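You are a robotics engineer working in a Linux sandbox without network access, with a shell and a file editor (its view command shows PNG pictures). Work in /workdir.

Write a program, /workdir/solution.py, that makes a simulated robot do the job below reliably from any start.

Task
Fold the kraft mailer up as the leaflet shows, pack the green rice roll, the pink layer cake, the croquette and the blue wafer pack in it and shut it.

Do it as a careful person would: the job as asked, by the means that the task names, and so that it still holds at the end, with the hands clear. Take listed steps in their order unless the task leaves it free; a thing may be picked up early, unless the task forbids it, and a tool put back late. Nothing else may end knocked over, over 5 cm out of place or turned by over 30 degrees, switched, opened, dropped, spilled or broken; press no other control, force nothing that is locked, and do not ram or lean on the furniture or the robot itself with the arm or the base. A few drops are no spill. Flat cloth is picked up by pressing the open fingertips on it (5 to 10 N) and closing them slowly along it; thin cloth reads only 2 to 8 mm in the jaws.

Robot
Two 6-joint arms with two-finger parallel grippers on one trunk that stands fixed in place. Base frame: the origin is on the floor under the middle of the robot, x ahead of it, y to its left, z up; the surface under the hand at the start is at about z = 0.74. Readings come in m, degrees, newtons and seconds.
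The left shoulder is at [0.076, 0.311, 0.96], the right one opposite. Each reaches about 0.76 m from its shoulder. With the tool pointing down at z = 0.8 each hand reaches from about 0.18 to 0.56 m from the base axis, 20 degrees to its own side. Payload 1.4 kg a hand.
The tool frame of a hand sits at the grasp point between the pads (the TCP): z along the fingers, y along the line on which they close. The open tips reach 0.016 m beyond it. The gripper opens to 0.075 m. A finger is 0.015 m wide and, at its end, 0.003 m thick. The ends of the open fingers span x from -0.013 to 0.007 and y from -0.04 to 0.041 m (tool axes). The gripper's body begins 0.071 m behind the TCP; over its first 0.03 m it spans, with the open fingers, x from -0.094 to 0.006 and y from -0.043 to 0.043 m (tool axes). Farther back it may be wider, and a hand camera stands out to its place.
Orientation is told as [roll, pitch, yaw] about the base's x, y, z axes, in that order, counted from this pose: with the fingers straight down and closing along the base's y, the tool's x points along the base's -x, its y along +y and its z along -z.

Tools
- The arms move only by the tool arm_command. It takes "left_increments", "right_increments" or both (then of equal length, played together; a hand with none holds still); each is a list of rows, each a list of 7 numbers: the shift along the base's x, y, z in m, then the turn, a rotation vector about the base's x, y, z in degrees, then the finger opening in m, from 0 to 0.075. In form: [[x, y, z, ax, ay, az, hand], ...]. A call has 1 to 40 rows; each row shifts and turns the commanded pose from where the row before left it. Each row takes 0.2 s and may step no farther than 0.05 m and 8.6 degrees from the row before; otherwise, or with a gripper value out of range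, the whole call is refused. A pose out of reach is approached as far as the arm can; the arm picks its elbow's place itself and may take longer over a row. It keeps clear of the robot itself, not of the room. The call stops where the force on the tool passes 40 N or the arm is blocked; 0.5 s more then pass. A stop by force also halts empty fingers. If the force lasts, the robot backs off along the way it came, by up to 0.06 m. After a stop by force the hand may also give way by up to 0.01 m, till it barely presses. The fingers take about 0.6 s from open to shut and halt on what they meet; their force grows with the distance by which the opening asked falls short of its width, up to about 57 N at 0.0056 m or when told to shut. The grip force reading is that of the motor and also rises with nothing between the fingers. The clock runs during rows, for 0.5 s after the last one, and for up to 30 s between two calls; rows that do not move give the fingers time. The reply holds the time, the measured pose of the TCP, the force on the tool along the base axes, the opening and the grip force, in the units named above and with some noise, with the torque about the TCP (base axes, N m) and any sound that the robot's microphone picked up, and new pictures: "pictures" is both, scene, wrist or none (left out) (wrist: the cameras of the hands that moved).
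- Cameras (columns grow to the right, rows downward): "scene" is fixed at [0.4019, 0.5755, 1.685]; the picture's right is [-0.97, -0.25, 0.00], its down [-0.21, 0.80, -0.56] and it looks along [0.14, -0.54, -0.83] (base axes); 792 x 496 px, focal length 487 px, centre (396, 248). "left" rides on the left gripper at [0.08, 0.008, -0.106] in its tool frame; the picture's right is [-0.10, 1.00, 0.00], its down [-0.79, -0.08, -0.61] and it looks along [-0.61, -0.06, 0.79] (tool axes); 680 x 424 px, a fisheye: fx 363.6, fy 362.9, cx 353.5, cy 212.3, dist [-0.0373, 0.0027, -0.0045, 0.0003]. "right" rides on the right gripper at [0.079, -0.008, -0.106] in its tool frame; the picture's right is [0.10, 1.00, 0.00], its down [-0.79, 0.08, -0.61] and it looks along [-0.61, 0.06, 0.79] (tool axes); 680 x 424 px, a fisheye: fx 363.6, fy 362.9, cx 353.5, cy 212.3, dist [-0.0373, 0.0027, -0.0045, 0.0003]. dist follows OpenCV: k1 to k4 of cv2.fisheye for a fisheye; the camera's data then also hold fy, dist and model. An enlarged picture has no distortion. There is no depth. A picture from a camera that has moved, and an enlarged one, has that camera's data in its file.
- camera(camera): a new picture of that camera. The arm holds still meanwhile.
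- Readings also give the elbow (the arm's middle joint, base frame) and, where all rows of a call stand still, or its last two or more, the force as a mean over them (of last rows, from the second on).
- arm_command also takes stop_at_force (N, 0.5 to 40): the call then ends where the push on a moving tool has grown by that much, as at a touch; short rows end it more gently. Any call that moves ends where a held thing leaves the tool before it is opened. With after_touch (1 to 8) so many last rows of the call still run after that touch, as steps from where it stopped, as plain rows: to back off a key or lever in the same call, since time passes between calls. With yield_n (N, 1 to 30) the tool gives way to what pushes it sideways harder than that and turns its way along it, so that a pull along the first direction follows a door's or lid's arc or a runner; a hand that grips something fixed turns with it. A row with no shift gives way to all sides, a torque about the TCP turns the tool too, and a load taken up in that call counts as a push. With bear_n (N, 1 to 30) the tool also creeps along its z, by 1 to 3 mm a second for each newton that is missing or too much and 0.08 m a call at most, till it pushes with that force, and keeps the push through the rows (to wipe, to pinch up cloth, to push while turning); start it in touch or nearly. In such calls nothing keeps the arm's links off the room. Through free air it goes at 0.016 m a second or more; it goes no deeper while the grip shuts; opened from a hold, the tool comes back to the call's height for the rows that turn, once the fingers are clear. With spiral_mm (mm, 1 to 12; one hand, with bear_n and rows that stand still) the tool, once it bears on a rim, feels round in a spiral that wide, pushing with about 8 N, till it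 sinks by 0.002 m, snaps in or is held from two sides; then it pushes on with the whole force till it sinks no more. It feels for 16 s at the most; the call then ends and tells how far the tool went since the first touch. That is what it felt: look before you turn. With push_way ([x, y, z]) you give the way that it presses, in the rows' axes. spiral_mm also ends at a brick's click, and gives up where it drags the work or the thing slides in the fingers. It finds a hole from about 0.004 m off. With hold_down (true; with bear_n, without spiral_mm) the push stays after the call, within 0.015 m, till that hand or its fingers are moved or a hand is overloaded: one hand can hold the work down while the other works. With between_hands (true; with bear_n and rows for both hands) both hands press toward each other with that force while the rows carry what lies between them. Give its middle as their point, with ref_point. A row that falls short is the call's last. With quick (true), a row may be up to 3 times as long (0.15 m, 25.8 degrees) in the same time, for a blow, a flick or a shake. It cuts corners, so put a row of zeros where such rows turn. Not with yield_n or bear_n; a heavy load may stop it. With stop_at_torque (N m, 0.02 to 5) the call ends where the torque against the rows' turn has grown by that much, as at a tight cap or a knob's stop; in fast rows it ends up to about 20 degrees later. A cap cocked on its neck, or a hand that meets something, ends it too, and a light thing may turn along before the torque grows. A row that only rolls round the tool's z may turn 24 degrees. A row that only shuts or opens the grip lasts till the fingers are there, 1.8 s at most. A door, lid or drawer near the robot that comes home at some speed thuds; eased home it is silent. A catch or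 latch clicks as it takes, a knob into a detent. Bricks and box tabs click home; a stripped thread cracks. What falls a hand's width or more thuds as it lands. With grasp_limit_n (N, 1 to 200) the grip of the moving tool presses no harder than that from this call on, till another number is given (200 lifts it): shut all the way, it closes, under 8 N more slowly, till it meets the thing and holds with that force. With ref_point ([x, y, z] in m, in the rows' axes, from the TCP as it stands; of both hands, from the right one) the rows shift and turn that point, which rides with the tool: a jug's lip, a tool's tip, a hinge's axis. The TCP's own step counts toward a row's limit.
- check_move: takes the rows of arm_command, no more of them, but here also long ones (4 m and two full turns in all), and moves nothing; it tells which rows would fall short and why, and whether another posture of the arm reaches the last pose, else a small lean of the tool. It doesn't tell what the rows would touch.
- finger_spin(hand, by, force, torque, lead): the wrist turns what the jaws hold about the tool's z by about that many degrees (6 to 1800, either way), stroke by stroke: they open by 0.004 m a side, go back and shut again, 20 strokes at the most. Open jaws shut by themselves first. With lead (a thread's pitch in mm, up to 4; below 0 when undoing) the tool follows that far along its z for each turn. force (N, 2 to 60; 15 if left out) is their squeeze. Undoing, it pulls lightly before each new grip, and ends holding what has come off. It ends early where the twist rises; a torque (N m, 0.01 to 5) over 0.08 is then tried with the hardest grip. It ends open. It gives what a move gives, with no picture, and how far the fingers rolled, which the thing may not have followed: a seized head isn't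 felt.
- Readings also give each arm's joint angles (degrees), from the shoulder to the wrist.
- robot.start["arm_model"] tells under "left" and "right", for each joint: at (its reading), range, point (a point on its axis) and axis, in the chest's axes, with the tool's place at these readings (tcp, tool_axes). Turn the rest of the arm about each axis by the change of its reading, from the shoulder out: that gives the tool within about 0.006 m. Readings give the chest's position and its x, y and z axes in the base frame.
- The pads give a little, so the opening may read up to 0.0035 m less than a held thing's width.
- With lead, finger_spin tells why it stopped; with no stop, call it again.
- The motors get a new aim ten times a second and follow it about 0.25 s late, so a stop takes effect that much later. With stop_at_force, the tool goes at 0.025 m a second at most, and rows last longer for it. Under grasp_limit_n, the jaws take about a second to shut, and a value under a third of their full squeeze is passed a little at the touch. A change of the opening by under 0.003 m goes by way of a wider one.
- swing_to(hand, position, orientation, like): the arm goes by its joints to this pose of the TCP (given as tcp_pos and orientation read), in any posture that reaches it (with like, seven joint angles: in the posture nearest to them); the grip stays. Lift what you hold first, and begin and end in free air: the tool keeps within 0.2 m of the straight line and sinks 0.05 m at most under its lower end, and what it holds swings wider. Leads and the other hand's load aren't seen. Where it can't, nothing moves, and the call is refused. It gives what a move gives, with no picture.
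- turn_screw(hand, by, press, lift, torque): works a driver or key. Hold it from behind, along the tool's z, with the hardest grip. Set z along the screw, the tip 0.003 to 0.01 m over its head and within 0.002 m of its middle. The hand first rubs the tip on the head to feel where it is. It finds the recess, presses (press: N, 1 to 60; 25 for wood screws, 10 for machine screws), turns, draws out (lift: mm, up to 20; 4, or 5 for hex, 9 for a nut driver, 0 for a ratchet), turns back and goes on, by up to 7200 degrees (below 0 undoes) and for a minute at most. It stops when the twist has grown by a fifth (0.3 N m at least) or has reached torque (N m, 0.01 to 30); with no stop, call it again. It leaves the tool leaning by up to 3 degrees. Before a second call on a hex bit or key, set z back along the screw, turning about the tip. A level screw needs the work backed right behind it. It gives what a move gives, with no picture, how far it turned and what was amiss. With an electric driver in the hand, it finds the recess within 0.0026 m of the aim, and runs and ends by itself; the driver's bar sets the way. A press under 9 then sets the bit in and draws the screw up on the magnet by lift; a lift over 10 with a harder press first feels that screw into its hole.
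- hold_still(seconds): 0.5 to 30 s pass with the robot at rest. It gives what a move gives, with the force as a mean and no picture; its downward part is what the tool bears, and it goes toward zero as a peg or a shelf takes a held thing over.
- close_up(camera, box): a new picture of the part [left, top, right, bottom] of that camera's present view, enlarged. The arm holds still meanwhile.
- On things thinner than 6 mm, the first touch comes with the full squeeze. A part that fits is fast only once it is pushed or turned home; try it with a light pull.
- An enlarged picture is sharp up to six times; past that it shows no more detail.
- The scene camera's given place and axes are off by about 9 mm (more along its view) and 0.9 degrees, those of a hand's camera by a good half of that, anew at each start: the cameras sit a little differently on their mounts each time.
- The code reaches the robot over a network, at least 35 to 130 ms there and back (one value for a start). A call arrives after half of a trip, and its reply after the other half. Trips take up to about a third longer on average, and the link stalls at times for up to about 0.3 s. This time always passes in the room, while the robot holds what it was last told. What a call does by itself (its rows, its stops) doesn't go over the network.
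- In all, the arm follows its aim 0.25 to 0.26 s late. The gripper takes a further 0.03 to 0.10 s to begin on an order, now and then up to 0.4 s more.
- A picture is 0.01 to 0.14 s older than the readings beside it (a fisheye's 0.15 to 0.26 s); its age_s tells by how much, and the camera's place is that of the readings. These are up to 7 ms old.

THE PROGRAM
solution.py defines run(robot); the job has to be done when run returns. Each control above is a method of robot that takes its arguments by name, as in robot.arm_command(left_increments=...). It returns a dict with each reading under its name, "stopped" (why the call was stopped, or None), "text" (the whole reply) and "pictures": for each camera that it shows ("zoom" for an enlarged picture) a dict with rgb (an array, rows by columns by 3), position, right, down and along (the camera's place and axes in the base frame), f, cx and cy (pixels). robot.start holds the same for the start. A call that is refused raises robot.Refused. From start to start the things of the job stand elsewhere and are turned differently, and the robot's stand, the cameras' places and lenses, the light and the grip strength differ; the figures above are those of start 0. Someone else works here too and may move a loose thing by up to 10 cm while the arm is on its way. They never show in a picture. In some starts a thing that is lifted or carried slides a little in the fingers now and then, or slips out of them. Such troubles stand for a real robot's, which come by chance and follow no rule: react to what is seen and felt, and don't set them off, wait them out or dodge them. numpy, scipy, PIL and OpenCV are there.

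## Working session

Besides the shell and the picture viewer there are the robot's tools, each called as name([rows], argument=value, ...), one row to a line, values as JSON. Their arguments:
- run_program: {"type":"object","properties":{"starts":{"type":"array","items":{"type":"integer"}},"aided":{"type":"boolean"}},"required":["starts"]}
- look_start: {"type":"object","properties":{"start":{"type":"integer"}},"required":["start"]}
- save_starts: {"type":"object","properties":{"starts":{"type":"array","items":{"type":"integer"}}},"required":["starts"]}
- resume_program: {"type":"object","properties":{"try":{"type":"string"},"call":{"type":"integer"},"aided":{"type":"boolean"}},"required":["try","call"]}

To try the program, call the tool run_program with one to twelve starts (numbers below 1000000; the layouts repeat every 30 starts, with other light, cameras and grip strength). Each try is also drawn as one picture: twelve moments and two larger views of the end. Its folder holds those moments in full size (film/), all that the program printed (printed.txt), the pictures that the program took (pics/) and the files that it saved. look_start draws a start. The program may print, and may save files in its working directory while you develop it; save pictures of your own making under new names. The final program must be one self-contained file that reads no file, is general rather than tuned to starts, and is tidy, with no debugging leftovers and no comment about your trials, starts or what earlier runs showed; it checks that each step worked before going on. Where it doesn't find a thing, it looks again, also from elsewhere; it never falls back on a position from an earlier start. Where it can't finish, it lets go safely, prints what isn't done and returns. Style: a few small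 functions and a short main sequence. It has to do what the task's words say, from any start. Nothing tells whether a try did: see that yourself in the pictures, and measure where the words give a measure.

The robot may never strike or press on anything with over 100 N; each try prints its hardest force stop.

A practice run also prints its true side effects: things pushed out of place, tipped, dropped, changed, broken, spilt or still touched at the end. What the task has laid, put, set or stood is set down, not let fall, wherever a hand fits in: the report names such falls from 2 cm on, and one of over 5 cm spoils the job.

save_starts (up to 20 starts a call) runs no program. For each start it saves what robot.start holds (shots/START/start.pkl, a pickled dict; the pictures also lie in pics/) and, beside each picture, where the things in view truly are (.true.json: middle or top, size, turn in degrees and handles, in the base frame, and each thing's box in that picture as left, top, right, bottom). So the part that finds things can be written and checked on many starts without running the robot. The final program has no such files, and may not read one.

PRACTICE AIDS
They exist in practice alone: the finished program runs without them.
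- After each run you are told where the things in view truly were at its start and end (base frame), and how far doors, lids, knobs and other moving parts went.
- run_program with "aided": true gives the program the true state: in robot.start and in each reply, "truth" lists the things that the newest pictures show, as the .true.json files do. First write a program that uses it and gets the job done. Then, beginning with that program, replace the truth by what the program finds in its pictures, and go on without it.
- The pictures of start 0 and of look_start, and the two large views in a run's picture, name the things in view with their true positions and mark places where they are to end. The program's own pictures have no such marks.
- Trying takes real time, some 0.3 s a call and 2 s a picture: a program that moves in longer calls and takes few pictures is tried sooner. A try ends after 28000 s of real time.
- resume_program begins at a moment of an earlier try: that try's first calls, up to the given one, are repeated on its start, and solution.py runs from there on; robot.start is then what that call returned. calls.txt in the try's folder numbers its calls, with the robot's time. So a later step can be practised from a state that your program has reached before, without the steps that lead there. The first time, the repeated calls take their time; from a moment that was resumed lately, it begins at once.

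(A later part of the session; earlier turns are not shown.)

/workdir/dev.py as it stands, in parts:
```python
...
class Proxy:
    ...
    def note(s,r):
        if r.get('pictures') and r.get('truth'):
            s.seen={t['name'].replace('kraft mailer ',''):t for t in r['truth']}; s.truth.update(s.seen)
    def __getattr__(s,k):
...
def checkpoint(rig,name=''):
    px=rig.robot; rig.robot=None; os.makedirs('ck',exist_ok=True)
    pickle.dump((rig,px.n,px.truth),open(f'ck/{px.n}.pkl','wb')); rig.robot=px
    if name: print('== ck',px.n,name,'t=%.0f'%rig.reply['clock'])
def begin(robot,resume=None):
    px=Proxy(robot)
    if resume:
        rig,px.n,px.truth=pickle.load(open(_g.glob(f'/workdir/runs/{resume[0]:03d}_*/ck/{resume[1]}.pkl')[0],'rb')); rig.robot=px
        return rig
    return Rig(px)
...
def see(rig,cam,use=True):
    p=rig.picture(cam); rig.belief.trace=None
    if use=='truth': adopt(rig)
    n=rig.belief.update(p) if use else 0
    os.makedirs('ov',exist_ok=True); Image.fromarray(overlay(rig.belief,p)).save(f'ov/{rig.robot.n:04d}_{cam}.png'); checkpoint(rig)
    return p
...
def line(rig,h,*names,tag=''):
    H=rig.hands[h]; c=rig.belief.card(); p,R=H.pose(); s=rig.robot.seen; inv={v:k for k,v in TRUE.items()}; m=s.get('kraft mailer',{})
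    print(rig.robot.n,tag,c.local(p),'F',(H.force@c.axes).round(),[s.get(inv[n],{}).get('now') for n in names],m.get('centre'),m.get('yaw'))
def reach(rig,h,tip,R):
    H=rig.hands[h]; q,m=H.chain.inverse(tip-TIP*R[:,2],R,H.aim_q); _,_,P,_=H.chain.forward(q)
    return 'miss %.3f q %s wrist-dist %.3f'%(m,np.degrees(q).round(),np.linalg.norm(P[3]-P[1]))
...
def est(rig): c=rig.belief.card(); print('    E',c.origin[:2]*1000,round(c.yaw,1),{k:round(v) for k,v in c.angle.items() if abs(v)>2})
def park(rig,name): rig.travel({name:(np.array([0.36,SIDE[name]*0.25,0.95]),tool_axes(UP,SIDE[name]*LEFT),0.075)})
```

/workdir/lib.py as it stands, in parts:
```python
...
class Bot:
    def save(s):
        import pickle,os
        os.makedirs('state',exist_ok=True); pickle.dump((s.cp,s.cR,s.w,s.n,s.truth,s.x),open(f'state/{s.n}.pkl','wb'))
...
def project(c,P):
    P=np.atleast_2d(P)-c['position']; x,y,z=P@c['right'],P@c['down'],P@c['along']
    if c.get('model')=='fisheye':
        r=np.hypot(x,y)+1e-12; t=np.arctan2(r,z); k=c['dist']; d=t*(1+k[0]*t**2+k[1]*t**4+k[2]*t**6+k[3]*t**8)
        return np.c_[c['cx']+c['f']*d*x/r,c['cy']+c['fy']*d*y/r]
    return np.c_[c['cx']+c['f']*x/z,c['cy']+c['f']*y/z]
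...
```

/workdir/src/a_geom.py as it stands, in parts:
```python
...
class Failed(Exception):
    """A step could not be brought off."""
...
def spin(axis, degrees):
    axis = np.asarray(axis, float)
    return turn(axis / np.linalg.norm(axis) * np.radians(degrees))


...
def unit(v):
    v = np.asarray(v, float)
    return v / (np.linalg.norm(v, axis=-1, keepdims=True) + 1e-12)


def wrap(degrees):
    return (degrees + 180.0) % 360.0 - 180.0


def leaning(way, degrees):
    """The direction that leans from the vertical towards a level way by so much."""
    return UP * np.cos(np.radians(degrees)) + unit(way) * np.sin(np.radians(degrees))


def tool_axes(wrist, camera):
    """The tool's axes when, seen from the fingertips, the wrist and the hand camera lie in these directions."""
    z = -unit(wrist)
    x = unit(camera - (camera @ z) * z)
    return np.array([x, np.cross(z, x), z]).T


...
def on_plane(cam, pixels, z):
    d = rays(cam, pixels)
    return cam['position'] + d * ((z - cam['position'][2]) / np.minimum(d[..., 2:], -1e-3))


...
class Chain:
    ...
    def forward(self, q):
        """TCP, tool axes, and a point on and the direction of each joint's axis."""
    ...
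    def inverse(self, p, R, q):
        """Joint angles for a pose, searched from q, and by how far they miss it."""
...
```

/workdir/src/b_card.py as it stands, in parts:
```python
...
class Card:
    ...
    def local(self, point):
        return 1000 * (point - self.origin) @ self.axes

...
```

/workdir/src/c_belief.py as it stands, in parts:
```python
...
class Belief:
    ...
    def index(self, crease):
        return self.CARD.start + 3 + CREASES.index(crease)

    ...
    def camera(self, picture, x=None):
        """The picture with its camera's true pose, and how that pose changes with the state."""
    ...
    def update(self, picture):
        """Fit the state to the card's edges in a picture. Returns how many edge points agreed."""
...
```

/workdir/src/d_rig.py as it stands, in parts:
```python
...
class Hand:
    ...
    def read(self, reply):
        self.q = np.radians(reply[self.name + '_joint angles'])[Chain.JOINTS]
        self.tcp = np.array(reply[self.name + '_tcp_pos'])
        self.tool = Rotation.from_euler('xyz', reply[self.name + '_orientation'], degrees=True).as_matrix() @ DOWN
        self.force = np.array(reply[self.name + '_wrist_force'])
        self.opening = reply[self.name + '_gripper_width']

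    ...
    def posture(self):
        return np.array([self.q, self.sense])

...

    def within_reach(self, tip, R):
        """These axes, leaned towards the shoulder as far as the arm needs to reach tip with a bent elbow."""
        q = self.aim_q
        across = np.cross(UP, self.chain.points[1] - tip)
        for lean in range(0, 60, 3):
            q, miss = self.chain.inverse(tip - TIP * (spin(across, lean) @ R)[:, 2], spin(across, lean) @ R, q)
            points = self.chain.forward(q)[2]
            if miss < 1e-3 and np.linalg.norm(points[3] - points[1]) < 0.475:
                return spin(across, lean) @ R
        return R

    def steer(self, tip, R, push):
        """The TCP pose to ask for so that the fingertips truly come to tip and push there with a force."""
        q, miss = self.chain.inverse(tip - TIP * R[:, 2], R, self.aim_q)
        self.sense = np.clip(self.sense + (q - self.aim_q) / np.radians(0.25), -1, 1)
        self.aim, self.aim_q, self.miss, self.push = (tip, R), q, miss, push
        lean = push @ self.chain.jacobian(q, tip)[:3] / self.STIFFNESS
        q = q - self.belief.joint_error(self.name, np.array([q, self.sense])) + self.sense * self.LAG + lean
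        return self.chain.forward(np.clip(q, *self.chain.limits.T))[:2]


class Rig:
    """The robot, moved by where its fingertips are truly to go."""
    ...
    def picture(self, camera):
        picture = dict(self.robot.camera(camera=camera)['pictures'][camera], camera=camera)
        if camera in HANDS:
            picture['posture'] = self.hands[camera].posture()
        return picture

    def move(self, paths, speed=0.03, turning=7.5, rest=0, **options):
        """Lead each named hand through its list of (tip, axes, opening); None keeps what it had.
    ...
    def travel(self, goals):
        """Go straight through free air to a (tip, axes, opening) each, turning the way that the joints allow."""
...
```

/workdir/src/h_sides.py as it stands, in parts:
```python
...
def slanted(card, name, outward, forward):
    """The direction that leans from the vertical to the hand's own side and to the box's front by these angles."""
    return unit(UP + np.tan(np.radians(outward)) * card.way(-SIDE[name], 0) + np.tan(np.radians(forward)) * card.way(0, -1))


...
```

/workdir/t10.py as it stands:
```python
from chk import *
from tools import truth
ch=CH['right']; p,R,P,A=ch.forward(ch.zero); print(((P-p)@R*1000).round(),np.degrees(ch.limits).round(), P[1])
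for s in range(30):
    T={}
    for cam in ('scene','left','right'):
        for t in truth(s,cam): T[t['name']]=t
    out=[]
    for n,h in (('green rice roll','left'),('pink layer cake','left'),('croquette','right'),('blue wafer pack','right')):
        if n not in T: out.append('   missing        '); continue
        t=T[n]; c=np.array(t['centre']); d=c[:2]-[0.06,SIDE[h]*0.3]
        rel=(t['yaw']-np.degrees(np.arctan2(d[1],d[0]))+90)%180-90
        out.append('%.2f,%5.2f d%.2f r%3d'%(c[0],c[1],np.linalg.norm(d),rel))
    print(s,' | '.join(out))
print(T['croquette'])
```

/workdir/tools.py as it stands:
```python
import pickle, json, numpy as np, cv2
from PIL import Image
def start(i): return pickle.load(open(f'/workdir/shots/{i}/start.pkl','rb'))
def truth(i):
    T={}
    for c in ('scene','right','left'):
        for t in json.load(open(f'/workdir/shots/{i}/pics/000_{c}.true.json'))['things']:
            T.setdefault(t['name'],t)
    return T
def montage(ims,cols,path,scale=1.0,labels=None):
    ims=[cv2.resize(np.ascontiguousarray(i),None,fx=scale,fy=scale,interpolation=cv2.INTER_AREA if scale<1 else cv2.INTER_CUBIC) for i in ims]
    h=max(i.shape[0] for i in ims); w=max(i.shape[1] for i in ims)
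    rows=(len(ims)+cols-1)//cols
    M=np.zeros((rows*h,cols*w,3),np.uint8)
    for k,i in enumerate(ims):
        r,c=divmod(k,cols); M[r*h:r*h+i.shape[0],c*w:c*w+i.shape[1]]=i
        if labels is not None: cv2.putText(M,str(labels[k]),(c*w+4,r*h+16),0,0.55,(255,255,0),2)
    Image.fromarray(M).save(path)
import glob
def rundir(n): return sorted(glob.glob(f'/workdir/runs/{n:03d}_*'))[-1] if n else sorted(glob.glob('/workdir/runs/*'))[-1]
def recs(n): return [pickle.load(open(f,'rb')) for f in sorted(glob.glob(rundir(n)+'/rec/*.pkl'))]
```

```bash
cd /workdir; sed -i 's/^    T={}$/    T=truth(s)/; /for cam in/d; /for t in truth(s,cam)/d' t10.py; python3 t10.py | tail -31
```

```text
0 0.52, 0.38 d0.47 r-76 | 0.59, 0.41 d0.55 r-87 | 0.60,-0.41 d0.56 r 63 | 0.54,-0.36 d0.48 r 68
1 0.46, 0.34 d0.40 r 50 | 0.39, 0.39 d0.34 r 32 | 0.48,-0.41 d0.43 r 79 | 0.56,-0.44 d0.51 r 89
2 0.36, 0.43 d0.32 r 35 | 0.42, 0.38 d0.37 r 37 | 0.57,-0.42 d0.52 r  6 | 0.57,-0.34 d0.52 r  7
3 0.44, 0.46 d0.42 r-42 | 0.41, 0.39 d0.36 r-42 | 0.43,-0.30 d0.37 r-42 | 0.38,-0.36 d0.32 r-22
4 0.35, 0.27 d0.29 r-30 | 0.40, 0.33 d0.34 r-50 | 0.38,-0.53 d0.39 r-36 | 0.45,-0.50 d0.44 r-35
5 0.45, 0.24 d0.39 r-64 | 0.53, 0.26 d0.47 r-77 | 0.34,-0.49 d0.34 r-69 | 0.41,-0.51 d0.41 r-65
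6 0.47, 0.37 d0.41 r 75 | 0.55, 0.36 d0.49 r 69 | 0.36,-0.32 d0.30 r 32 | 0.41,-0.39 d0.36 r 52
7 0.46, 0.50 d0.45 r-79 | 0.39, 0.45 d0.37 r-86 | 0.54,-0.32 d0.48 r 68 | 0.47,-0.29 d0.41 r 74
8 0.42, 0.21 d0.37 r-17 | 0.47, 0.27 d0.41 r-36 | 0.53,-0.57 d0.54 r-78 | 0.45,-0.55 d0.46 r-67
9 0.46, 0.40 d0.41 r-11 | 0.47, 0.48 d0.44 r-30 | 0.35,-0.30 d0.29 r 75 | 0.43,-0.31 d0.37 r 86
10 0.44, 0.43 d0.41 r 22 | 0.49, 0.37 d0.44 r 23 | 0.44,-0.45 d0.40 r-16 | 0.48,-0.39 d0.43 r-17
11 0.49, 0.46 d0.46 r-30 | 0.47, 0.38 d0.42 r-30 | 0.29,-0.33 d0.23 r-24 | 0.33,-0.26 d0.27 r-31
12 0.36, 0.46 d0.34 r-26 | 0.36, 0.54 d0.38 r-46 | 0.58,-0.35 d0.53 r-59 | 0.51,-0.39 d0.46 r-44
13 0.45, 0.33 d0.39 r 61 | 0.52, 0.30 d0.46 r 58 | 0.40,-0.45 d0.37 r-86 | 0.47,-0.47 d0.45 r-78
14 0.27, 0.46 d0.26 r 38 | 0.34, 0.43 d0.31 r 41 | 0.41,-0.36 d0.36 r-73 | 0.49,-0.35 d0.43 r-67
15 0.44, 0.39 d0.39 r 82 | 0.52, 0.40 d0.47 r 75 | 0.41,-0.34 d0.35 r-13 | 0.39,-0.42 d0.35 r  8
16 0.66, 0.42 d0.61 r 56 | 0.58, 0.46 d0.55 r 42 | 0.54,-0.36 d0.48 r 39 | 0.49,-0.29 d0.43 r 40
17 0.65, 0.24 d0.59 r 40 | 0.61, 0.31 d0.55 r 24 | 0.50,-0.49 d0.48 r 24 | 0.50,-0.41 d0.45 r 24
18 0.42, 0.46 d0.40 r-12 | 0.43, 0.38 d0.38 r -9 | 0.29,-0.33 d0.23 r-62 | 0.36,-0.30 d0.30 r-61
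19 0.58, 0.34 d0.52 r-69 | 0.50, 0.32 d0.44 r-76 | 0.55,-0.35 d0.49 r-37 | 0.50,-0.41 d0.45 r-20
20 0.53, 0.33 d0.47 r-33 | 0.48, 0.27 d0.43 r-33 | 0.56,-0.42 d0.51 r-19 | 0.52,-0.49 d0.49 r -1
21 0.52, 0.48 d0.50 r-60 | 0.47, 0.42 d0.42 r-64 | 0.70,-0.34 d0.64 r-52 | 0.64,-0.39 d0.58 r-38
22 0.59, 0.39 d0.54 r 66 | 0.67, 0.37 d0.61 r 60 | 0.53,-0.30 d0.47 r-24 | 0.50,-0.38 d0.45 r -5
23 0.48, 0.35 d0.42 r-37 | 0.43, 0.29 d0.37 r-37 | 0.67,-0.49 d0.64 r-54 | 0.75,-0.47 d0.71 r-49
24 0.46, 0.33 d0.40 r  9 | 0.45, 0.41 d0.40 r-10 | 0.48,-0.50 d0.46 r 50 | 0.44,-0.43 d0.40 r 53
25 0.52, 0.18 d0.47 r-89 | 0.44, 0.20 d0.39 r 80 | 0.34,-0.51 d0.36 r-88 | 0.41,-0.56 d0.44 r-79
26 0.57, 0.29 d0.51 r -1 | 0.58, 0.37 d0.52 r-18 | 0.63,-0.43 d0.58 r-76 | 0.55,-0.44 d0.51 r-65
27 0.49, 0.23 d0.44 r 71 | 0.43, 0.27 d0.37 r 57 | 0.43,-0.47 d0.41 r-77 | 0.51,-0.48 d0.49 r-71
28 0.45, 0.49 d0.43 r 66 | 0.37, 0.49 d0.36 r 51 | 0.47,-0.28 d0.41 r 16 | 0.50,-0.35 d0.44 r 35
29 0.41, 0.37 d0.35 r-85 | 0.33, 0.35 d0.28 r 85 | 0.60,-0.41 d0.55 r 66 | 0.66,-0.45 d0.62 r 77
{'name': 'croquette', 'centre': [0.596, -0.406, 0.754], 'size': [0.066, 0.027, 0.021], 'yaw': -125.0, 'tilt': 0, 'foot_top_z': [0.744, 0.765]}
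```

```bash
cd /workdir; cat > t11.py <<'E'
from dev import *
from tools import *
SN=['green rice roll','pink layer cake','croquette','blue wafer pack']
ims=[];lab=[]
for s in range(0,30):
    S=start(s); T=truth(s)
    for cam in ('left','right','scene'):
        p=S['pictures'][cam]
        for a,b in ((0,1),(2,3)):
            c=(np.array(T[SN[a]]['centre'])+T[SN[b]]['centre'])/2; px=project(p,c); h=int(0.085*p['f']/np.linalg.norm(c-p['position']))
            H,W=p['rgb'].shape[:2]
            if 20<px[0]<W-20 and 20<px[1]<H-20 and (cam!='scene' or s%3==0):
                ims.append(cv2.resize(cv2.getRectSubPix(p['rgb'],(2*h,2*h),tuple(map(float,px))),(150,150),interpolation=cv2.INTER_CUBIC)); lab.append(f'{s}{cam[0]}')
print(len(ims)); montage(ims,12,'tmp/v.png',1.0,lab)
E
python3 t11.py
```

```text
106
```

View /workdir/tmp/v.png

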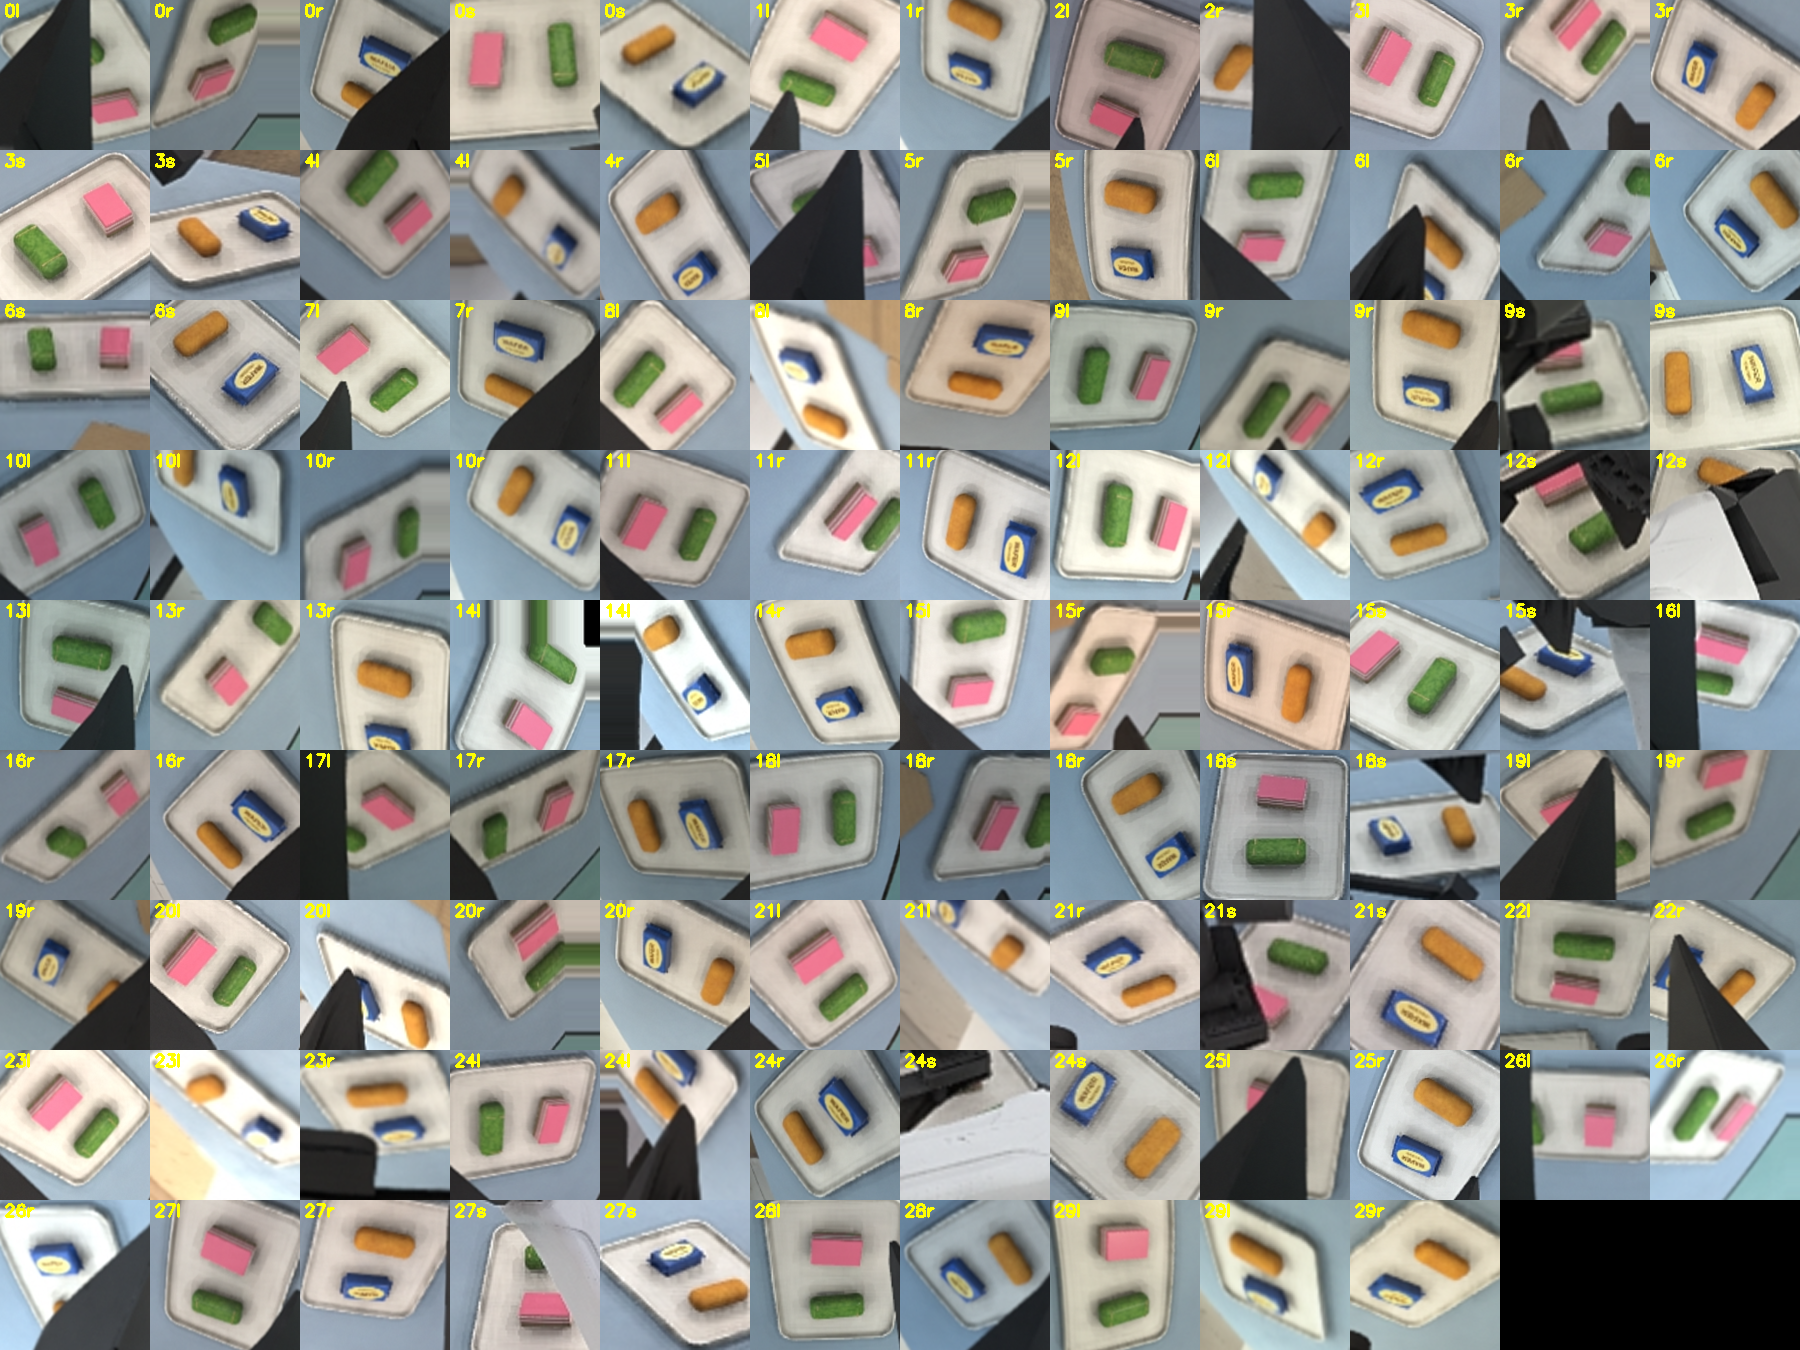

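```bash
cd /workdir; cat > t12.py <<'E'
from dev import *
from tools import *
SN=['green rice roll','pink layer cake','croquette','blue wafer pack']
im=np.full((900,900,3),255,np.uint8)
def chroma(rgb):
    l=np.log(cv2.GaussianBlur(rgb.astype(np.float32),(0,0),0.8)+8); return np.dstack([l[...,0]-l[...,1],l[...,2]-l[...,1]]),l.mean(2)
rng=np.random.default_rng(0)
for s in range(30):
    S=start(s); T=truth(s)
    for cam in ('left','right','scene'):
        p=S['pictures'][cam]; c,l=chroma(p['rgb']); H,W=l.shape
        for _ in range(1500):
            y,x=rng.integers(H),rng.integers(W)
            if l[y,x]>3.7: cv2.circle(im,(int(450+c[y,x,0]*300),int(450-c[y,x,1]*300)),1,p['rgb'][y,x].tolist(),-1)
        for n in SN:
            px=project(p,np.array(T[n]['centre']))
            for _ in range(25):
                x,y=(px+rng.uniform(-12,12,2)).astype(int)
                if 0<=x<W and 0<=y<H and l[y,x]>3.3: cv2.circle(im,(int(450+c[y,x,0]*300),int(450-c[y,x,1]*300)),1,p['rgb'][y,x].tolist(),-1)
for k in np.arange(-1.5,1.6,0.5):
    cv2.line(im,(int(450+k*300),0),(int(450+k*300),900),(0,0,0),1); cv2.line(im,(0,int(450+k*300)),(900,int(450+k*300)),(0,0,0),1)
Image.fromarray(im).save('tmp/v.png')
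E
python3 t12.py
```

```text
(no output)
```

View /workdir/tmp/v.png

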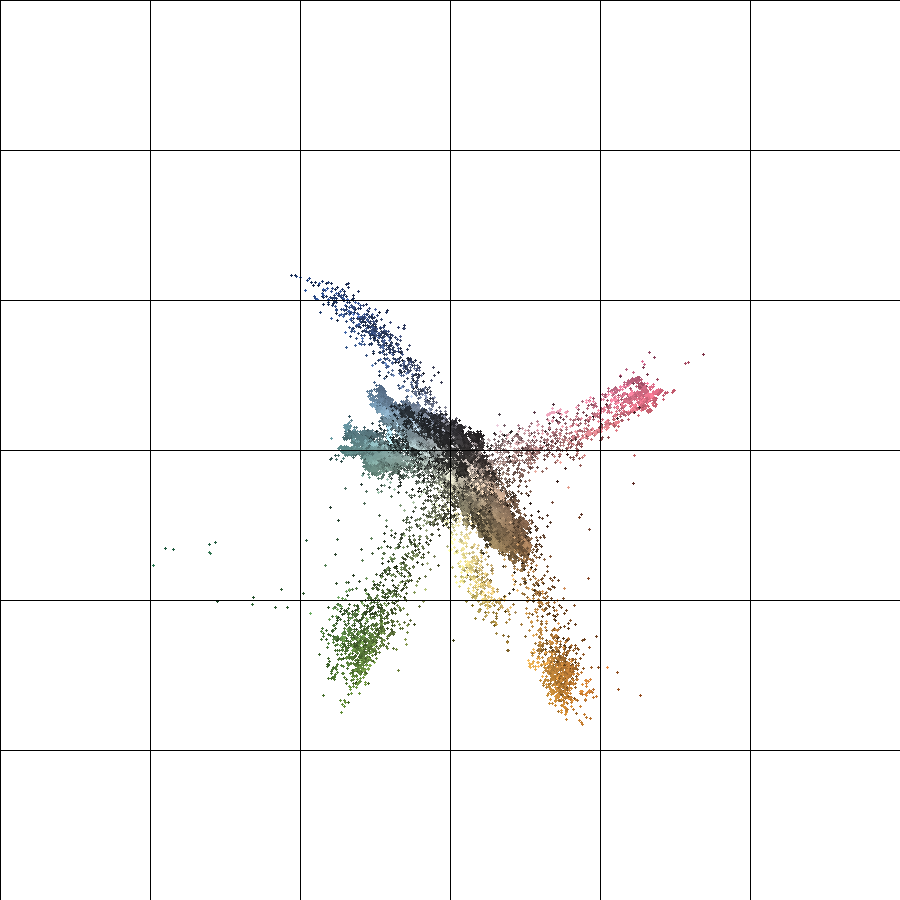

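```bash
cd /workdir; cat > src/i_pack.py <<'E'


# ---------------------------------------------------------------- packing

class Snack:
    """A snack's hand, hue and least colour strength, size, the shape of its coloured part, and its place in the box."""

    def __init__(self, name, hand, hue, strength, size, corner, foot, slot):
        self.name, self.hand, self.hue, self.strength, self.slot = name, hand, hue, strength, slot
        self.size = np.array(size) / 1000
        ball = unit(np.array([p for p in np.ndindex(3, 3, 3) if p != (1, 1, 1)]) - 1) * corner / 1000
        core = np.array(list(np.ndindex(2, 2, 2))) * 2 - 1
        self.shape = (core[:, None] * (self.size / 2 - corner / 1000) + ball).reshape(-1, 3)
        self.shape[:, 2] = np.maximum(self.shape[:, 2], foot / 1000 - self.size[2] / 2)

    def patches(self, picture):
        """The convex outlines of the patches of this snack's colour."""
        log = np.log(cv2.GaussianBlur(picture['rgb'].astype(np.float32), (0, 0), 0.8) + 8)
        colour = ((log[..., 0] - log[..., 1]) + 1j * (log[..., 2] - log[..., 1])) * np.exp(-1j * np.radians(self.hue))
        mask = (colour.real > self.strength) & (np.abs(colour.imag) < 0.4 * colour.real) & (log.max(2) > 3.6)
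        mask = cv2.morphologyEx(mask.astype(np.uint8), cv2.MORPH_CLOSE, np.ones((5, 5)))
        return [cv2.convexHull(c)[:, 0] + 0.5 for c in cv2.findContours(mask, cv2.RETR_EXTERNAL, cv2.CHAIN_APPROX_NONE)[0]
                if len(c) > 25]

    def find(self, belief, picture, z=TABLE + 0.0135):
        """The snack's middle, the yaw of its length, and how well its patch fits (0 to 1); None if it is not seen."""
        cam, best = belief.camera(picture)[0], None

        def footprint(pixels):
            m = cv2.moments(cv2.convexHull((1000 * on_plane(cam, pixels, z)[:, :2]).astype(np.float32)))
            spread = np.sqrt(np.abs(np.linalg.eigvalsh([[m['mu20'], m['mu11']], [m['mu11'], m['mu02']]])) / max(m['m00'], 1))
            return (np.array([m['m10'], m['m01'], 0.0]) / max(m['m00'], 1) / 1000 + UP * z,
                    np.degrees(np.arctan2(2 * m['mu11'], m['mu20'] - m['mu02'])) / 2, spread + 1e-3)

        for patch in self.patches(picture):
            seen = middle, yaw, _ = footprint(patch)
            if not (0.12 < middle[0] < 0.85 and abs(middle[1]) < 0.75):
                continue
            for _ in range(6):
                drawn = footprint(project(cam, middle + self.shape @ spin(UP, yaw).T))
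                middle, yaw = middle + seen[0] - drawn[0], yaw + np.clip(wrap(2 * (seen[1] - drawn[1])) / 2, -15, 15)
            fit = np.prod(np.minimum(seen[2] / drawn[2], drawn[2] / seen[2]))
            if fit > 0.35 and (best is None or fit > best[2]):
                best = middle, yaw, fit
        return best


SNACKS = [Snack('green rice roll', 'left', -114, 0.35, (66, 28, 21), 8, 0, (-41, 27)),
          Snack('blue wafer pack', 'right', 124, 0.42, (59, 32, 18), 3, 0, (30, 26)),
          Snack('pink layer cake', 'left', 16, 0.38, (54, 32, 20), 1, 12, (-44, -22)),
          Snack('croquette', 'right', -64, 0.62, (66, 27, 21), 10, 0, (27, -22))]
E
cat > t13.py <<'E'
from dev import *
from tools import *
class R: pass
rows={s.name:[] for s in SNACKS}
for s in range(30):
    S=start(s); T=truth(s); r=R(); r.start=S; rig=Rig(r)
    for cam in ('left','right','scene'):
        p=dict(S['pictures'][cam],camera=cam)
        if cam!='scene': p['posture']=rig.hands[cam].posture()
        for k in SNACKS:
            f=k.find(rig.belief,p); t=T[k.name]
            if f is None: continue
            e=1000*(f[0]-t['centre'])[:2]; dy=wrap(2*(f[1]-t['yaw']))/2
            rows[k.name].append((s,cam,np.linalg.norm(e),dy,f[2]))
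            if np.linalg.norm(e)>60: print('far',s,cam,k.name,e,round(f[2],2),f[0]*1000)
for n,v in rows.items():
    for cam in ('left','right','scene'):
        a=np.array([x[2:] for x in v if x[1]==cam]); g=a[a[:,2]>0.75] if len(a) else a
        if len(g): print(n,cam,len(a),len(g),'median err',np.median(np.abs(g),0).round(2).tolist(),'max yaw',np.abs(g[:,1]).max().round())
E
python3 t13.py
```

```text
far 6 right green rice roll [-22.6  86.2] 0.86 [443.4 460.2 753.5]
far 6 right pink layer cake [-13.9  90.5] 0.81 [531.1 452.5 753.5]
far 7 right green rice roll [ -5.3 -69. ] 0.55 [454.7 429.  753.5]
far 8 left croquette [ 37.9 -68. ] 0.75 [ 562.9 -640.   753.5]
far 9 right green rice roll [54.  70.1] 0.91 [516.  470.1 753.5]
far 9 right pink layer cake [63.5 91.9] 0.9 [528.5 571.9 753.5]
far 10 left blue wafer pack [-62.4  20.7] 0.41 [ 419.6 -364.3  753.5]
far 10 left croquette [-59.6  17.1] 0.51 [ 376.4 -432.9  753.5]
far 10 right green rice roll [31.3 51.7] 0.8 [474.3 486.7 753.5]
far 11 right green rice roll [-3.9 95.3] 0.81 [490.1 556.3 753.5]
far 11 right pink layer cake [-4.9 80.8] 0.83 [470.1 464.8 753.5]
far 12 left croquette [-28.9  60.4] 0.5 [ 555.1 -290.6  753.5]
far 15 left croquette [ 32.7 -66.5] 0.91 [ 442.7 -409.5  753.5]
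far 18 right green rice roll [-1.1 95.9] 0.79 [420.9 558.9 753.5]
far 18 right pink layer cake [-7.5 83.4] 0.86 [425.5 467.4 753.5]
far 20 left croquette [ 56.2 -24.8] 0.88 [ 612.2 -449.8  753.5]
far 21 left croquette [-70.9  62.1] 0.46 [ 629.1 -276.9  753.5]
far 24 left croquette [-57.7  34.8] 0.66 [ 420.3 -466.2  753.5]
far 28 left croquette [-15.9  62.3] 0.56 [ 450.1 -212.7  753.5]
green rice roll left 26 23 median err [14.56, 2.29, 0.87] max yaw 6.0
green rice roll right 19 15 median err [37.06, 3.34, 0.84] max yaw 25.0
green rice roll scene 23 16 median err [15.68, 0.96, 0.87] max yaw 4.0
blue wafer pack right 22 2 median err [6.49, 2.09, 0.82] max yaw 2.0
blue wafer pack scene 14 1 median err [10.95, 0.97, 0.85] max yaw 1.0
pink layer cake left 27 17 median err [13.72, 1.48, 0.82] max yaw 8.0
pink layer cake right 15 6 median err [82.35, 3.44, 0.82] max yaw 8.0
pink layer cake scene 20 11 median err [14.72, 0.83, 0.81] max yaw 3.0
croquette left 16 5 median err [61.44, 3.05, 0.77] max yaw 8.0
croquette right 28 22 median err [17.74, 2.9, 0.87] max yaw 6.0
croquette scene 27 17 median err [13.18, 0.53, 0.84] max yaw 2.0
```

```bash
cd /workdir; cat > t14.py <<'E'
from dev import *
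from tools import *
ims=[];lab=[];mx=[]
k=SNACKS[1]
for s in range(30):
    S=start(s); T=truth(s)
    for cam in ('right','scene'):
        p=S['pictures'][cam]; c=np.array(T[k.name]['centre']); px=project(p,c); h=int(0.06*p['f']/np.linalg.norm(c-p['position']))
        log = np.log(cv2.GaussianBlur(p['rgb'].astype(np.float32), (0, 0), 0.8) + 8)
        col = ((log[..., 0] - log[..., 1]) + 1j * (log[..., 2] - log[..., 1])) * np.exp(-1j * np.radians(k.hue))
        mx.append(np.percentile(col.real,99))
        H,W=p['rgb'].shape[:2]
        if 20<px[0]<W-20 and 20<px[1]<H-20 and s%2==0:
            v=np.zeros_like(p['rgb']); ok=np.abs(col.imag)<0.4*col.real
            v[col.real>0.28]=(70,70,70); v[ok&(col.real>0.28)]=(0,0,255); v[ok&(col.real>0.35)]=(0,255,0); v[ok&(col.real>0.42)]=(255,255,0); v[ok&(col.real>0.55)]=(255,0,0)
            for im in (p['rgb'],v): ims.append(cv2.resize(cv2.getRectSubPix(im,(2*h,2*h),tuple(map(float,px))),(150,150),interpolation=cv2.INTER_NEAREST)); lab.append(f'{s}{cam[0]}')
print(np.sort(mx).round(2).tolist()[::5],max(mx)); montage(ims,12,'tmp/v.png',1.0,lab)
E
python3 t14.py
```

```text
[0.02, 0.11, 0.12, 0.12, 0.13, 0.14, 0.15, 0.16, 0.17, 0.18, 0.2, 0.23] 0.299780034795778
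```

View /workdir/tmp/v.png

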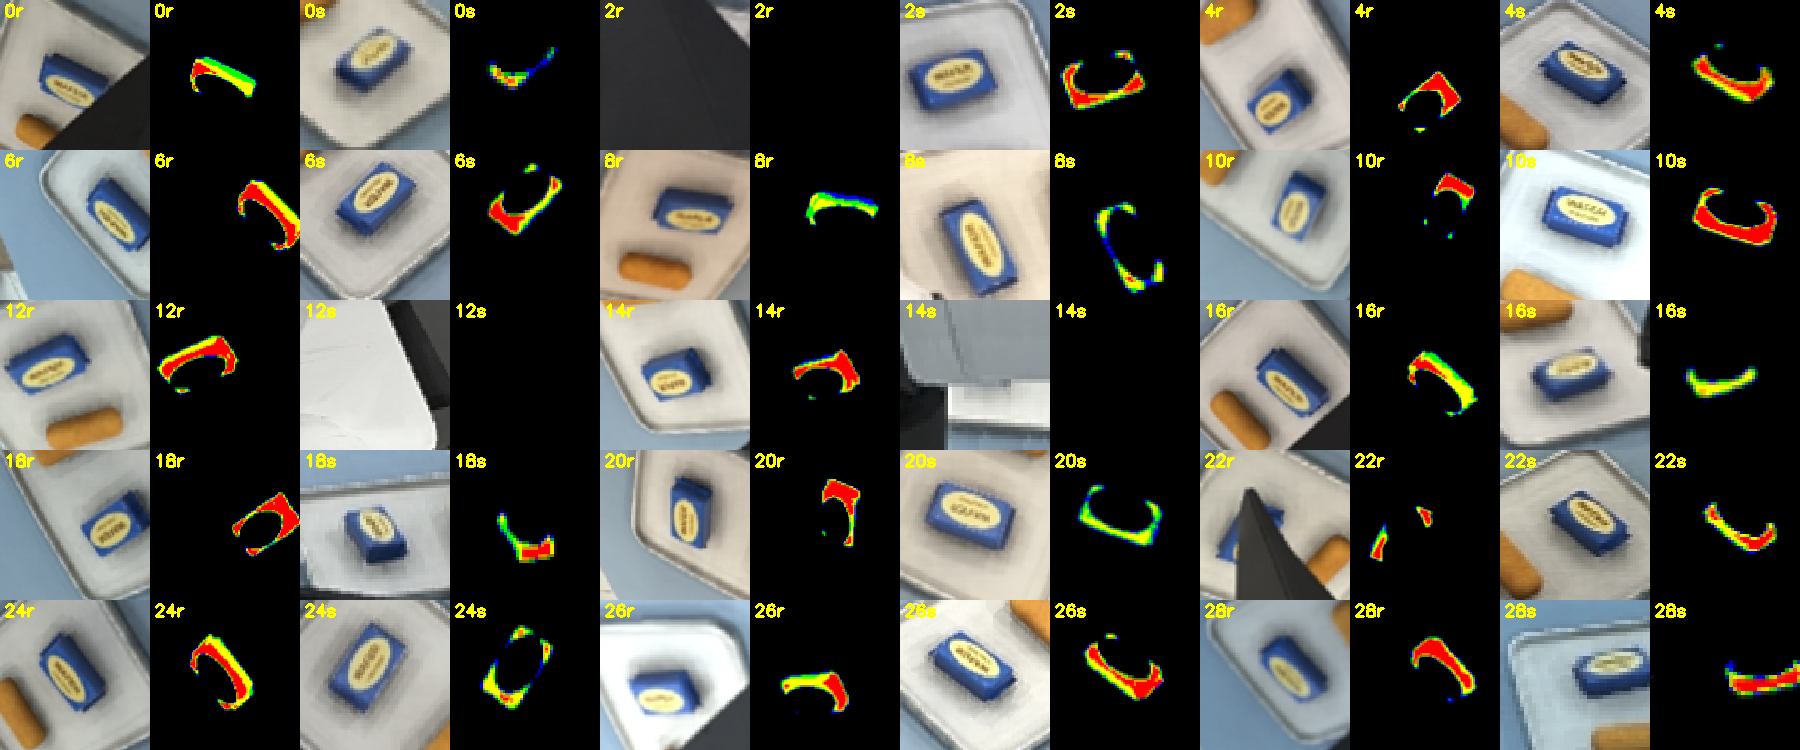

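```bash
cd /workdir; python3 - <<'E'
s=open('src/i_pack.py').read()
a=s.index("        mask = (colour.real"); b=s.index("    def find")
s=s[:a]+'''        least = max(self.strength, np.percentile(colour.real, 90) + 0.1)
        mask = (colour.real > least) & (np.abs(colour.imag) < 0.4 * colour.real) & (log.max(2) > 3.6)
        mask = cv2.morphologyEx(mask.astype(np.uint8), cv2.MORPH_OPEN, np.ones((2, 2)), anchor=(0, 0))
        near = int(0.016 * picture['f'] / max(picture['position'][2] - TABLE, 0.1))
        count, groups = cv2.connectedComponents(cv2.dilate(mask, np.ones((near, near))))
        patches = [np.argwhere((groups == k) & (mask > 0))[:, ::-1] for k in range(1, count)]
        return [cv2.convexHull(np.ascontiguousarray(p, np.int32))[:, 0] + 1.5 for p in patches if len(p) > 25]

'''+s[b:]
s=s.replace("124, 0.42,","124, 0.26,")
s=s.replace("        mask = cv2.morphologyEx(mask.astype(np.uint8), cv2.MORPH_OPEN, np.ones((2, 2)), anchor=(0, 0))\n","        mask = (cv2.blur(mask.astype(np.float32), (3, 3)) > 0.4).astype(np.uint8)\n").replace("[:, 0] + 1.5 for","[:, 0] + 0.5 for")
s+='''

def spot(rig, snack, *cameras):
    """The best sight of a snack in new pictures of these cameras, or None."""
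    sights = [snack.find(rig.belief, rig.picture(camera)) for camera in cameras]
    return max([sight for sight in sights if sight], key=lambda sight: sight[2], default=None)


def search(rig, snack):
    """Look for a snack from several places until it is seen."""
    side = SIDE[snack.hand]
    for x, y, camera in ((0.38, 0.38, -AHEAD), (0.36, 0.25, side * LEFT), (0.34, 0.45, side * LEFT - AHEAD),
                         (0.34, 0.3, -side * LEFT - AHEAD), (0.45, 0.3, -AHEAD)):
        rig.travel({snack.hand: (np.array([x, side * y, 0.98]), tool_axes(UP, camera), 0.0)})
        sight = spot(rig, snack, snack.hand)
        if not sight or sight[2] < 0.6:
            sight = max([s for s in (sight, spot(rig, snack, 'scene')) if s], key=lambda s: s[2], default=None)
        if sight:
            return sight
    raise Failed(f'the {snack.name} was not found')


def grip_axes(hand, tip, yaw):
    """The most upright way of the hand to span a snack that lies at this yaw, with its lean; None if out of reach."""
    home = unit((hand.chain.points[1] - tip) * [1, 1, 0])
    for lean, tilt, twist in ((0, 0, 0), (0, 6, 0), (12, 6, 0), (24, 8, 0), (24, 10, 10), (34, 10, 10)):
        for way in sorted((spin(UP, yaw + half) @ AHEAD for half in (0, 180)), key=lambda way: -way @ home):
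            way = spin(UP, np.clip(np.degrees(np.arcsin(np.cross(way, home)[2])), -twist, twist)) @ way
            across = np.cross(UP, way)
            axes = spin(way, -tilt * np.sign(across @ home)) @ tool_axes(leaning(way, lean), way)
            if all(hand.reaches(tip + UP * z, axes) for z in (0.0, 0.06)):
                return axes
    return None


def pick(rig, snack, sight):
    """Centre the hand over a snack, look once more, and take it. Returns the snack's axes in the tool's, or None."""
    name, hand = snack.hand, rig.hands[snack.hand]
    for _ in range(4):
        tip = sight[0] * [1, 1, 0] + UP * (TABLE + 0.007)
        axes = grip_axes(hand, tip, sight[1])
        if axes is None:
            return coax(rig, snack, sight)
        rig.travel({name: (tip + UP * 0.06, axes, 0.062)})
        before, sight = sight, spot(rig, snack, name)
        print('   pick', snack.name, sight and (sight[0] * 1000, round(sight[1]), round(sight[2], 2)), rig.robot.seen.get(snack.name, {}).get('centre'), rig.robot.seen.get(snack.name, {}).get('yaw'))  #D
        if not sight:
            return None
        if np.linalg.norm(sight[0] - before[0]) < 0.006 and abs(wrap(2 * (sight[1] - before[1]))) < 16:
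            break
    else:
        return None
    tip[:2] = sight[0][:2]
    rig.move({name: [(tip + UP * 0.025, None, None)]}, speed=0.02)
    rig.move({name: [(tip, None, None)]}, speed=0.006)
    rig.move({name: [(None, None, 0.0)]}, grasp_limit_n=14, rest=2)
    rig.move({name: [(tip + UP * 0.05, None, None)]}, speed=0.012)
    return axes


def holds(rig, snack):
    return 0.014 < rig.hands[snack.hand].opening < snack.size[1] + 0.008


def place(rig, snack, gripped):
    """Carry a snack to its place in the box and set it down there."""
    name, hand, (u, v) = snack.hand, rig.hands[snack.hand], snack.slot
    lean = min(np.degrees(np.arcsin(gripped[2, 0] * -1)), 22)

    def pose(u, v, z):
        card = rig.belief.card()
        return card.at(u, v, z), tool_axes(slanted(card, name, lean, 12 * (v > 0)), card.way(-SIDE[name], 0)), 0.0

    rig.travel({name: pose(-SIDE[name] * 200, -25, 95)})
    rig.move({name: [pose(u, -25, 95)]})
    picture = rig.picture(name)
    rig.belief.update(picture)
    tip = hand.pose()[0]
    sight = snack.find(rig.belief, picture, tip[2] + 0.0065)
    print('   held', snack.name, round(hand.opening, 4), sight and (rig.belief.card().local(sight[0]) - rig.belief.card().local(tip), round(sight[1]), round(sight[2], 2)))  #D
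    if not holds(rig, snack):
        return
    if sight:
        u -= np.clip(1000 * (sight[0] - tip) @ rig.belief.card().axes[:, 0], -20, 20)
    rig.move({name: [pose(u, v, 80), pose(u, v, 25)]}, speed=0.02)
    rig.move({name: [pose(u, v, 4)]}, speed=0.006)
    width = hand.opening
    rig.move({name: [(None, None, width + more) for more in (0.0, 0.004, 0.008, 0.01)]}, grasp_limit_n=200, rest=1)
    rig.move({name: [(pose(u, v, 40)[0], None, None), (pose(u, v - 10, 100)[0], None, None)]}, speed=0.02)
'''
open('src/i_pack.py','w').write(s)
s=open('src/d_rig.py').read()
a=s.index("    def within_reach"); b=s.index("    def steer")
s=s[:a]+'''    def reaches(self, tip, R, stretch=0.495):
        """Whether the arm takes this pose with some play left in its joints and the wrist no farther out than so."""
        q, miss = self.chain.inverse(tip - TIP * R[:, 2], R, self.chain.zero)
        points = self.chain.forward(q)[2]
        spare = np.minimum(q - self.chain.limits[:, 0], self.chain.limits[:, 1] - q).min()
        return miss < 1e-3 and spare > 0.07 and np.linalg.norm(points[3] - points[1]) < stretch

    def within_reach(self, tip, R):
        """These axes, leaned towards the shoulder as far as the arm needs to reach tip with a bent elbow."""
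        across = np.cross(UP, self.chain.points[1] - tip)
        leaned = (spin(across, lean) @ R for lean in range(0, 60, 3))
        return next((axes for axes in leaned if self.reaches(tip, axes, 0.475)), R)

'''+s[b:]
open('src/d_rig.py','w').write(s)
E
python3 t13.py | grep -v "^far"; cat > t15.py <<'E'
from dev import *
from tools import *
class R: pass
for s in range(30):
    S=start(s); T=truth(s); r=R(); r.start=S; rig=Rig(r); out=[]
    for k in SNACKS:
        t=T[k.name]; tip=np.array([*t['centre'][:2],0.747]); A=grip_axes(rig.hands[k.hand],tip,t['yaw'])
        out.append('NONE   ' if A is None else '%3d %3d'%(round(np.degrees(np.arcsin(-A[2,0]))),round(np.degrees(np.arcsin(A[2,1])))))
    if any(o!='  0   0' for o in out): print(s,' | '.join(out))
E
python3 t15.py
```

```text
green rice roll left 26 23 median err [14.55, 2.6, 0.91] max yaw 6.0
green rice roll right 19 15 median err [37.73, 2.7, 0.84] max yaw 23.0
green rice roll scene 23 17 median err [14.8, 0.86, 0.88] max yaw 4.0
blue wafer pack right 28 14 median err [16.38, 2.54, 0.82] max yaw 7.0
blue wafer pack scene 25 15 median err [13.33, 0.67, 0.85] max yaw 2.0
pink layer cake left 27 19 median err [13.69, 1.83, 0.8] max yaw 9.0
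pink layer cake right 15 8 median err [66.55, 3.64, 0.8] max yaw 9.0
pink layer cake scene 21 12 median err [14.73, 0.79, 0.82] max yaw 5.0
croquette left 16 6 median err [48.5, 2.3, 0.81] max yaw 3.0
croquette right 28 23 median err [18.47, 3.13, 0.89] max yaw 8.0
croquette scene 27 17 median err [13.07, 0.71, 0.85] max yaw 2.0
0   0   0 |   0   0 |  24  10 |  24  -8
1   0   0 |   0   6 |   0   0 |   0   0
2   0   0 |  12  -6 |   0   0 |  24  -8
8   0   0 |   0   0 |   0   0 |  24   8
12   0   0 |   0   0 |   0   0 |  12   6
16  33 -10 |   0   0 |  24  -8 |   0  -6
17  33 -10 |   0   0 |  24  -8 |  12  -6
19   0  -6 |   0   0 |   0   0 |  12   6
20   0   6 |  12   6 |   0   0 |  12   6
21   0   6 |  24  10 |   0   0 | NONE   
22   0   6 |   0   0 | NONE    |   0   6
23   0   0 | NONE    |   0   0 | NONE   
26  12   6 |   0   0 |  12   6 |  33  10
29   0   0 | NONE    |   0   0 |  24  -8
```

```bash
cd /workdir; cat > solution.py <<'E'
import sys
sys.path.insert(0,'/workdir')
from dev import *
def run(robot):
    rig=begin(robot,(60,167)); b=rig.belief; est(rig)
    for k in SNACKS:
        s=search(rig,k); g=pick(rig,k,s); print(k.name,holds(rig,k),rig.hands[k.hand].opening)
        place(rig,k,g); p=see(rig,k.hand); f=k.find(b,p,TABLE+0.012); c=b.card(); t=rig.robot.seen.get(k.name,{}); m=rig.robot.seen.get('kraft mailer',{})
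        print('  placed',f and (c.local(f[0]),round(f[1]),round(f[2],2)),t.get('centre'),t.get('yaw'),m.get('centre'),m.get('yaw'))
        park(rig,k.hand)
    checkpoint(rig,'packed')
E
```

```text
(no output)
```

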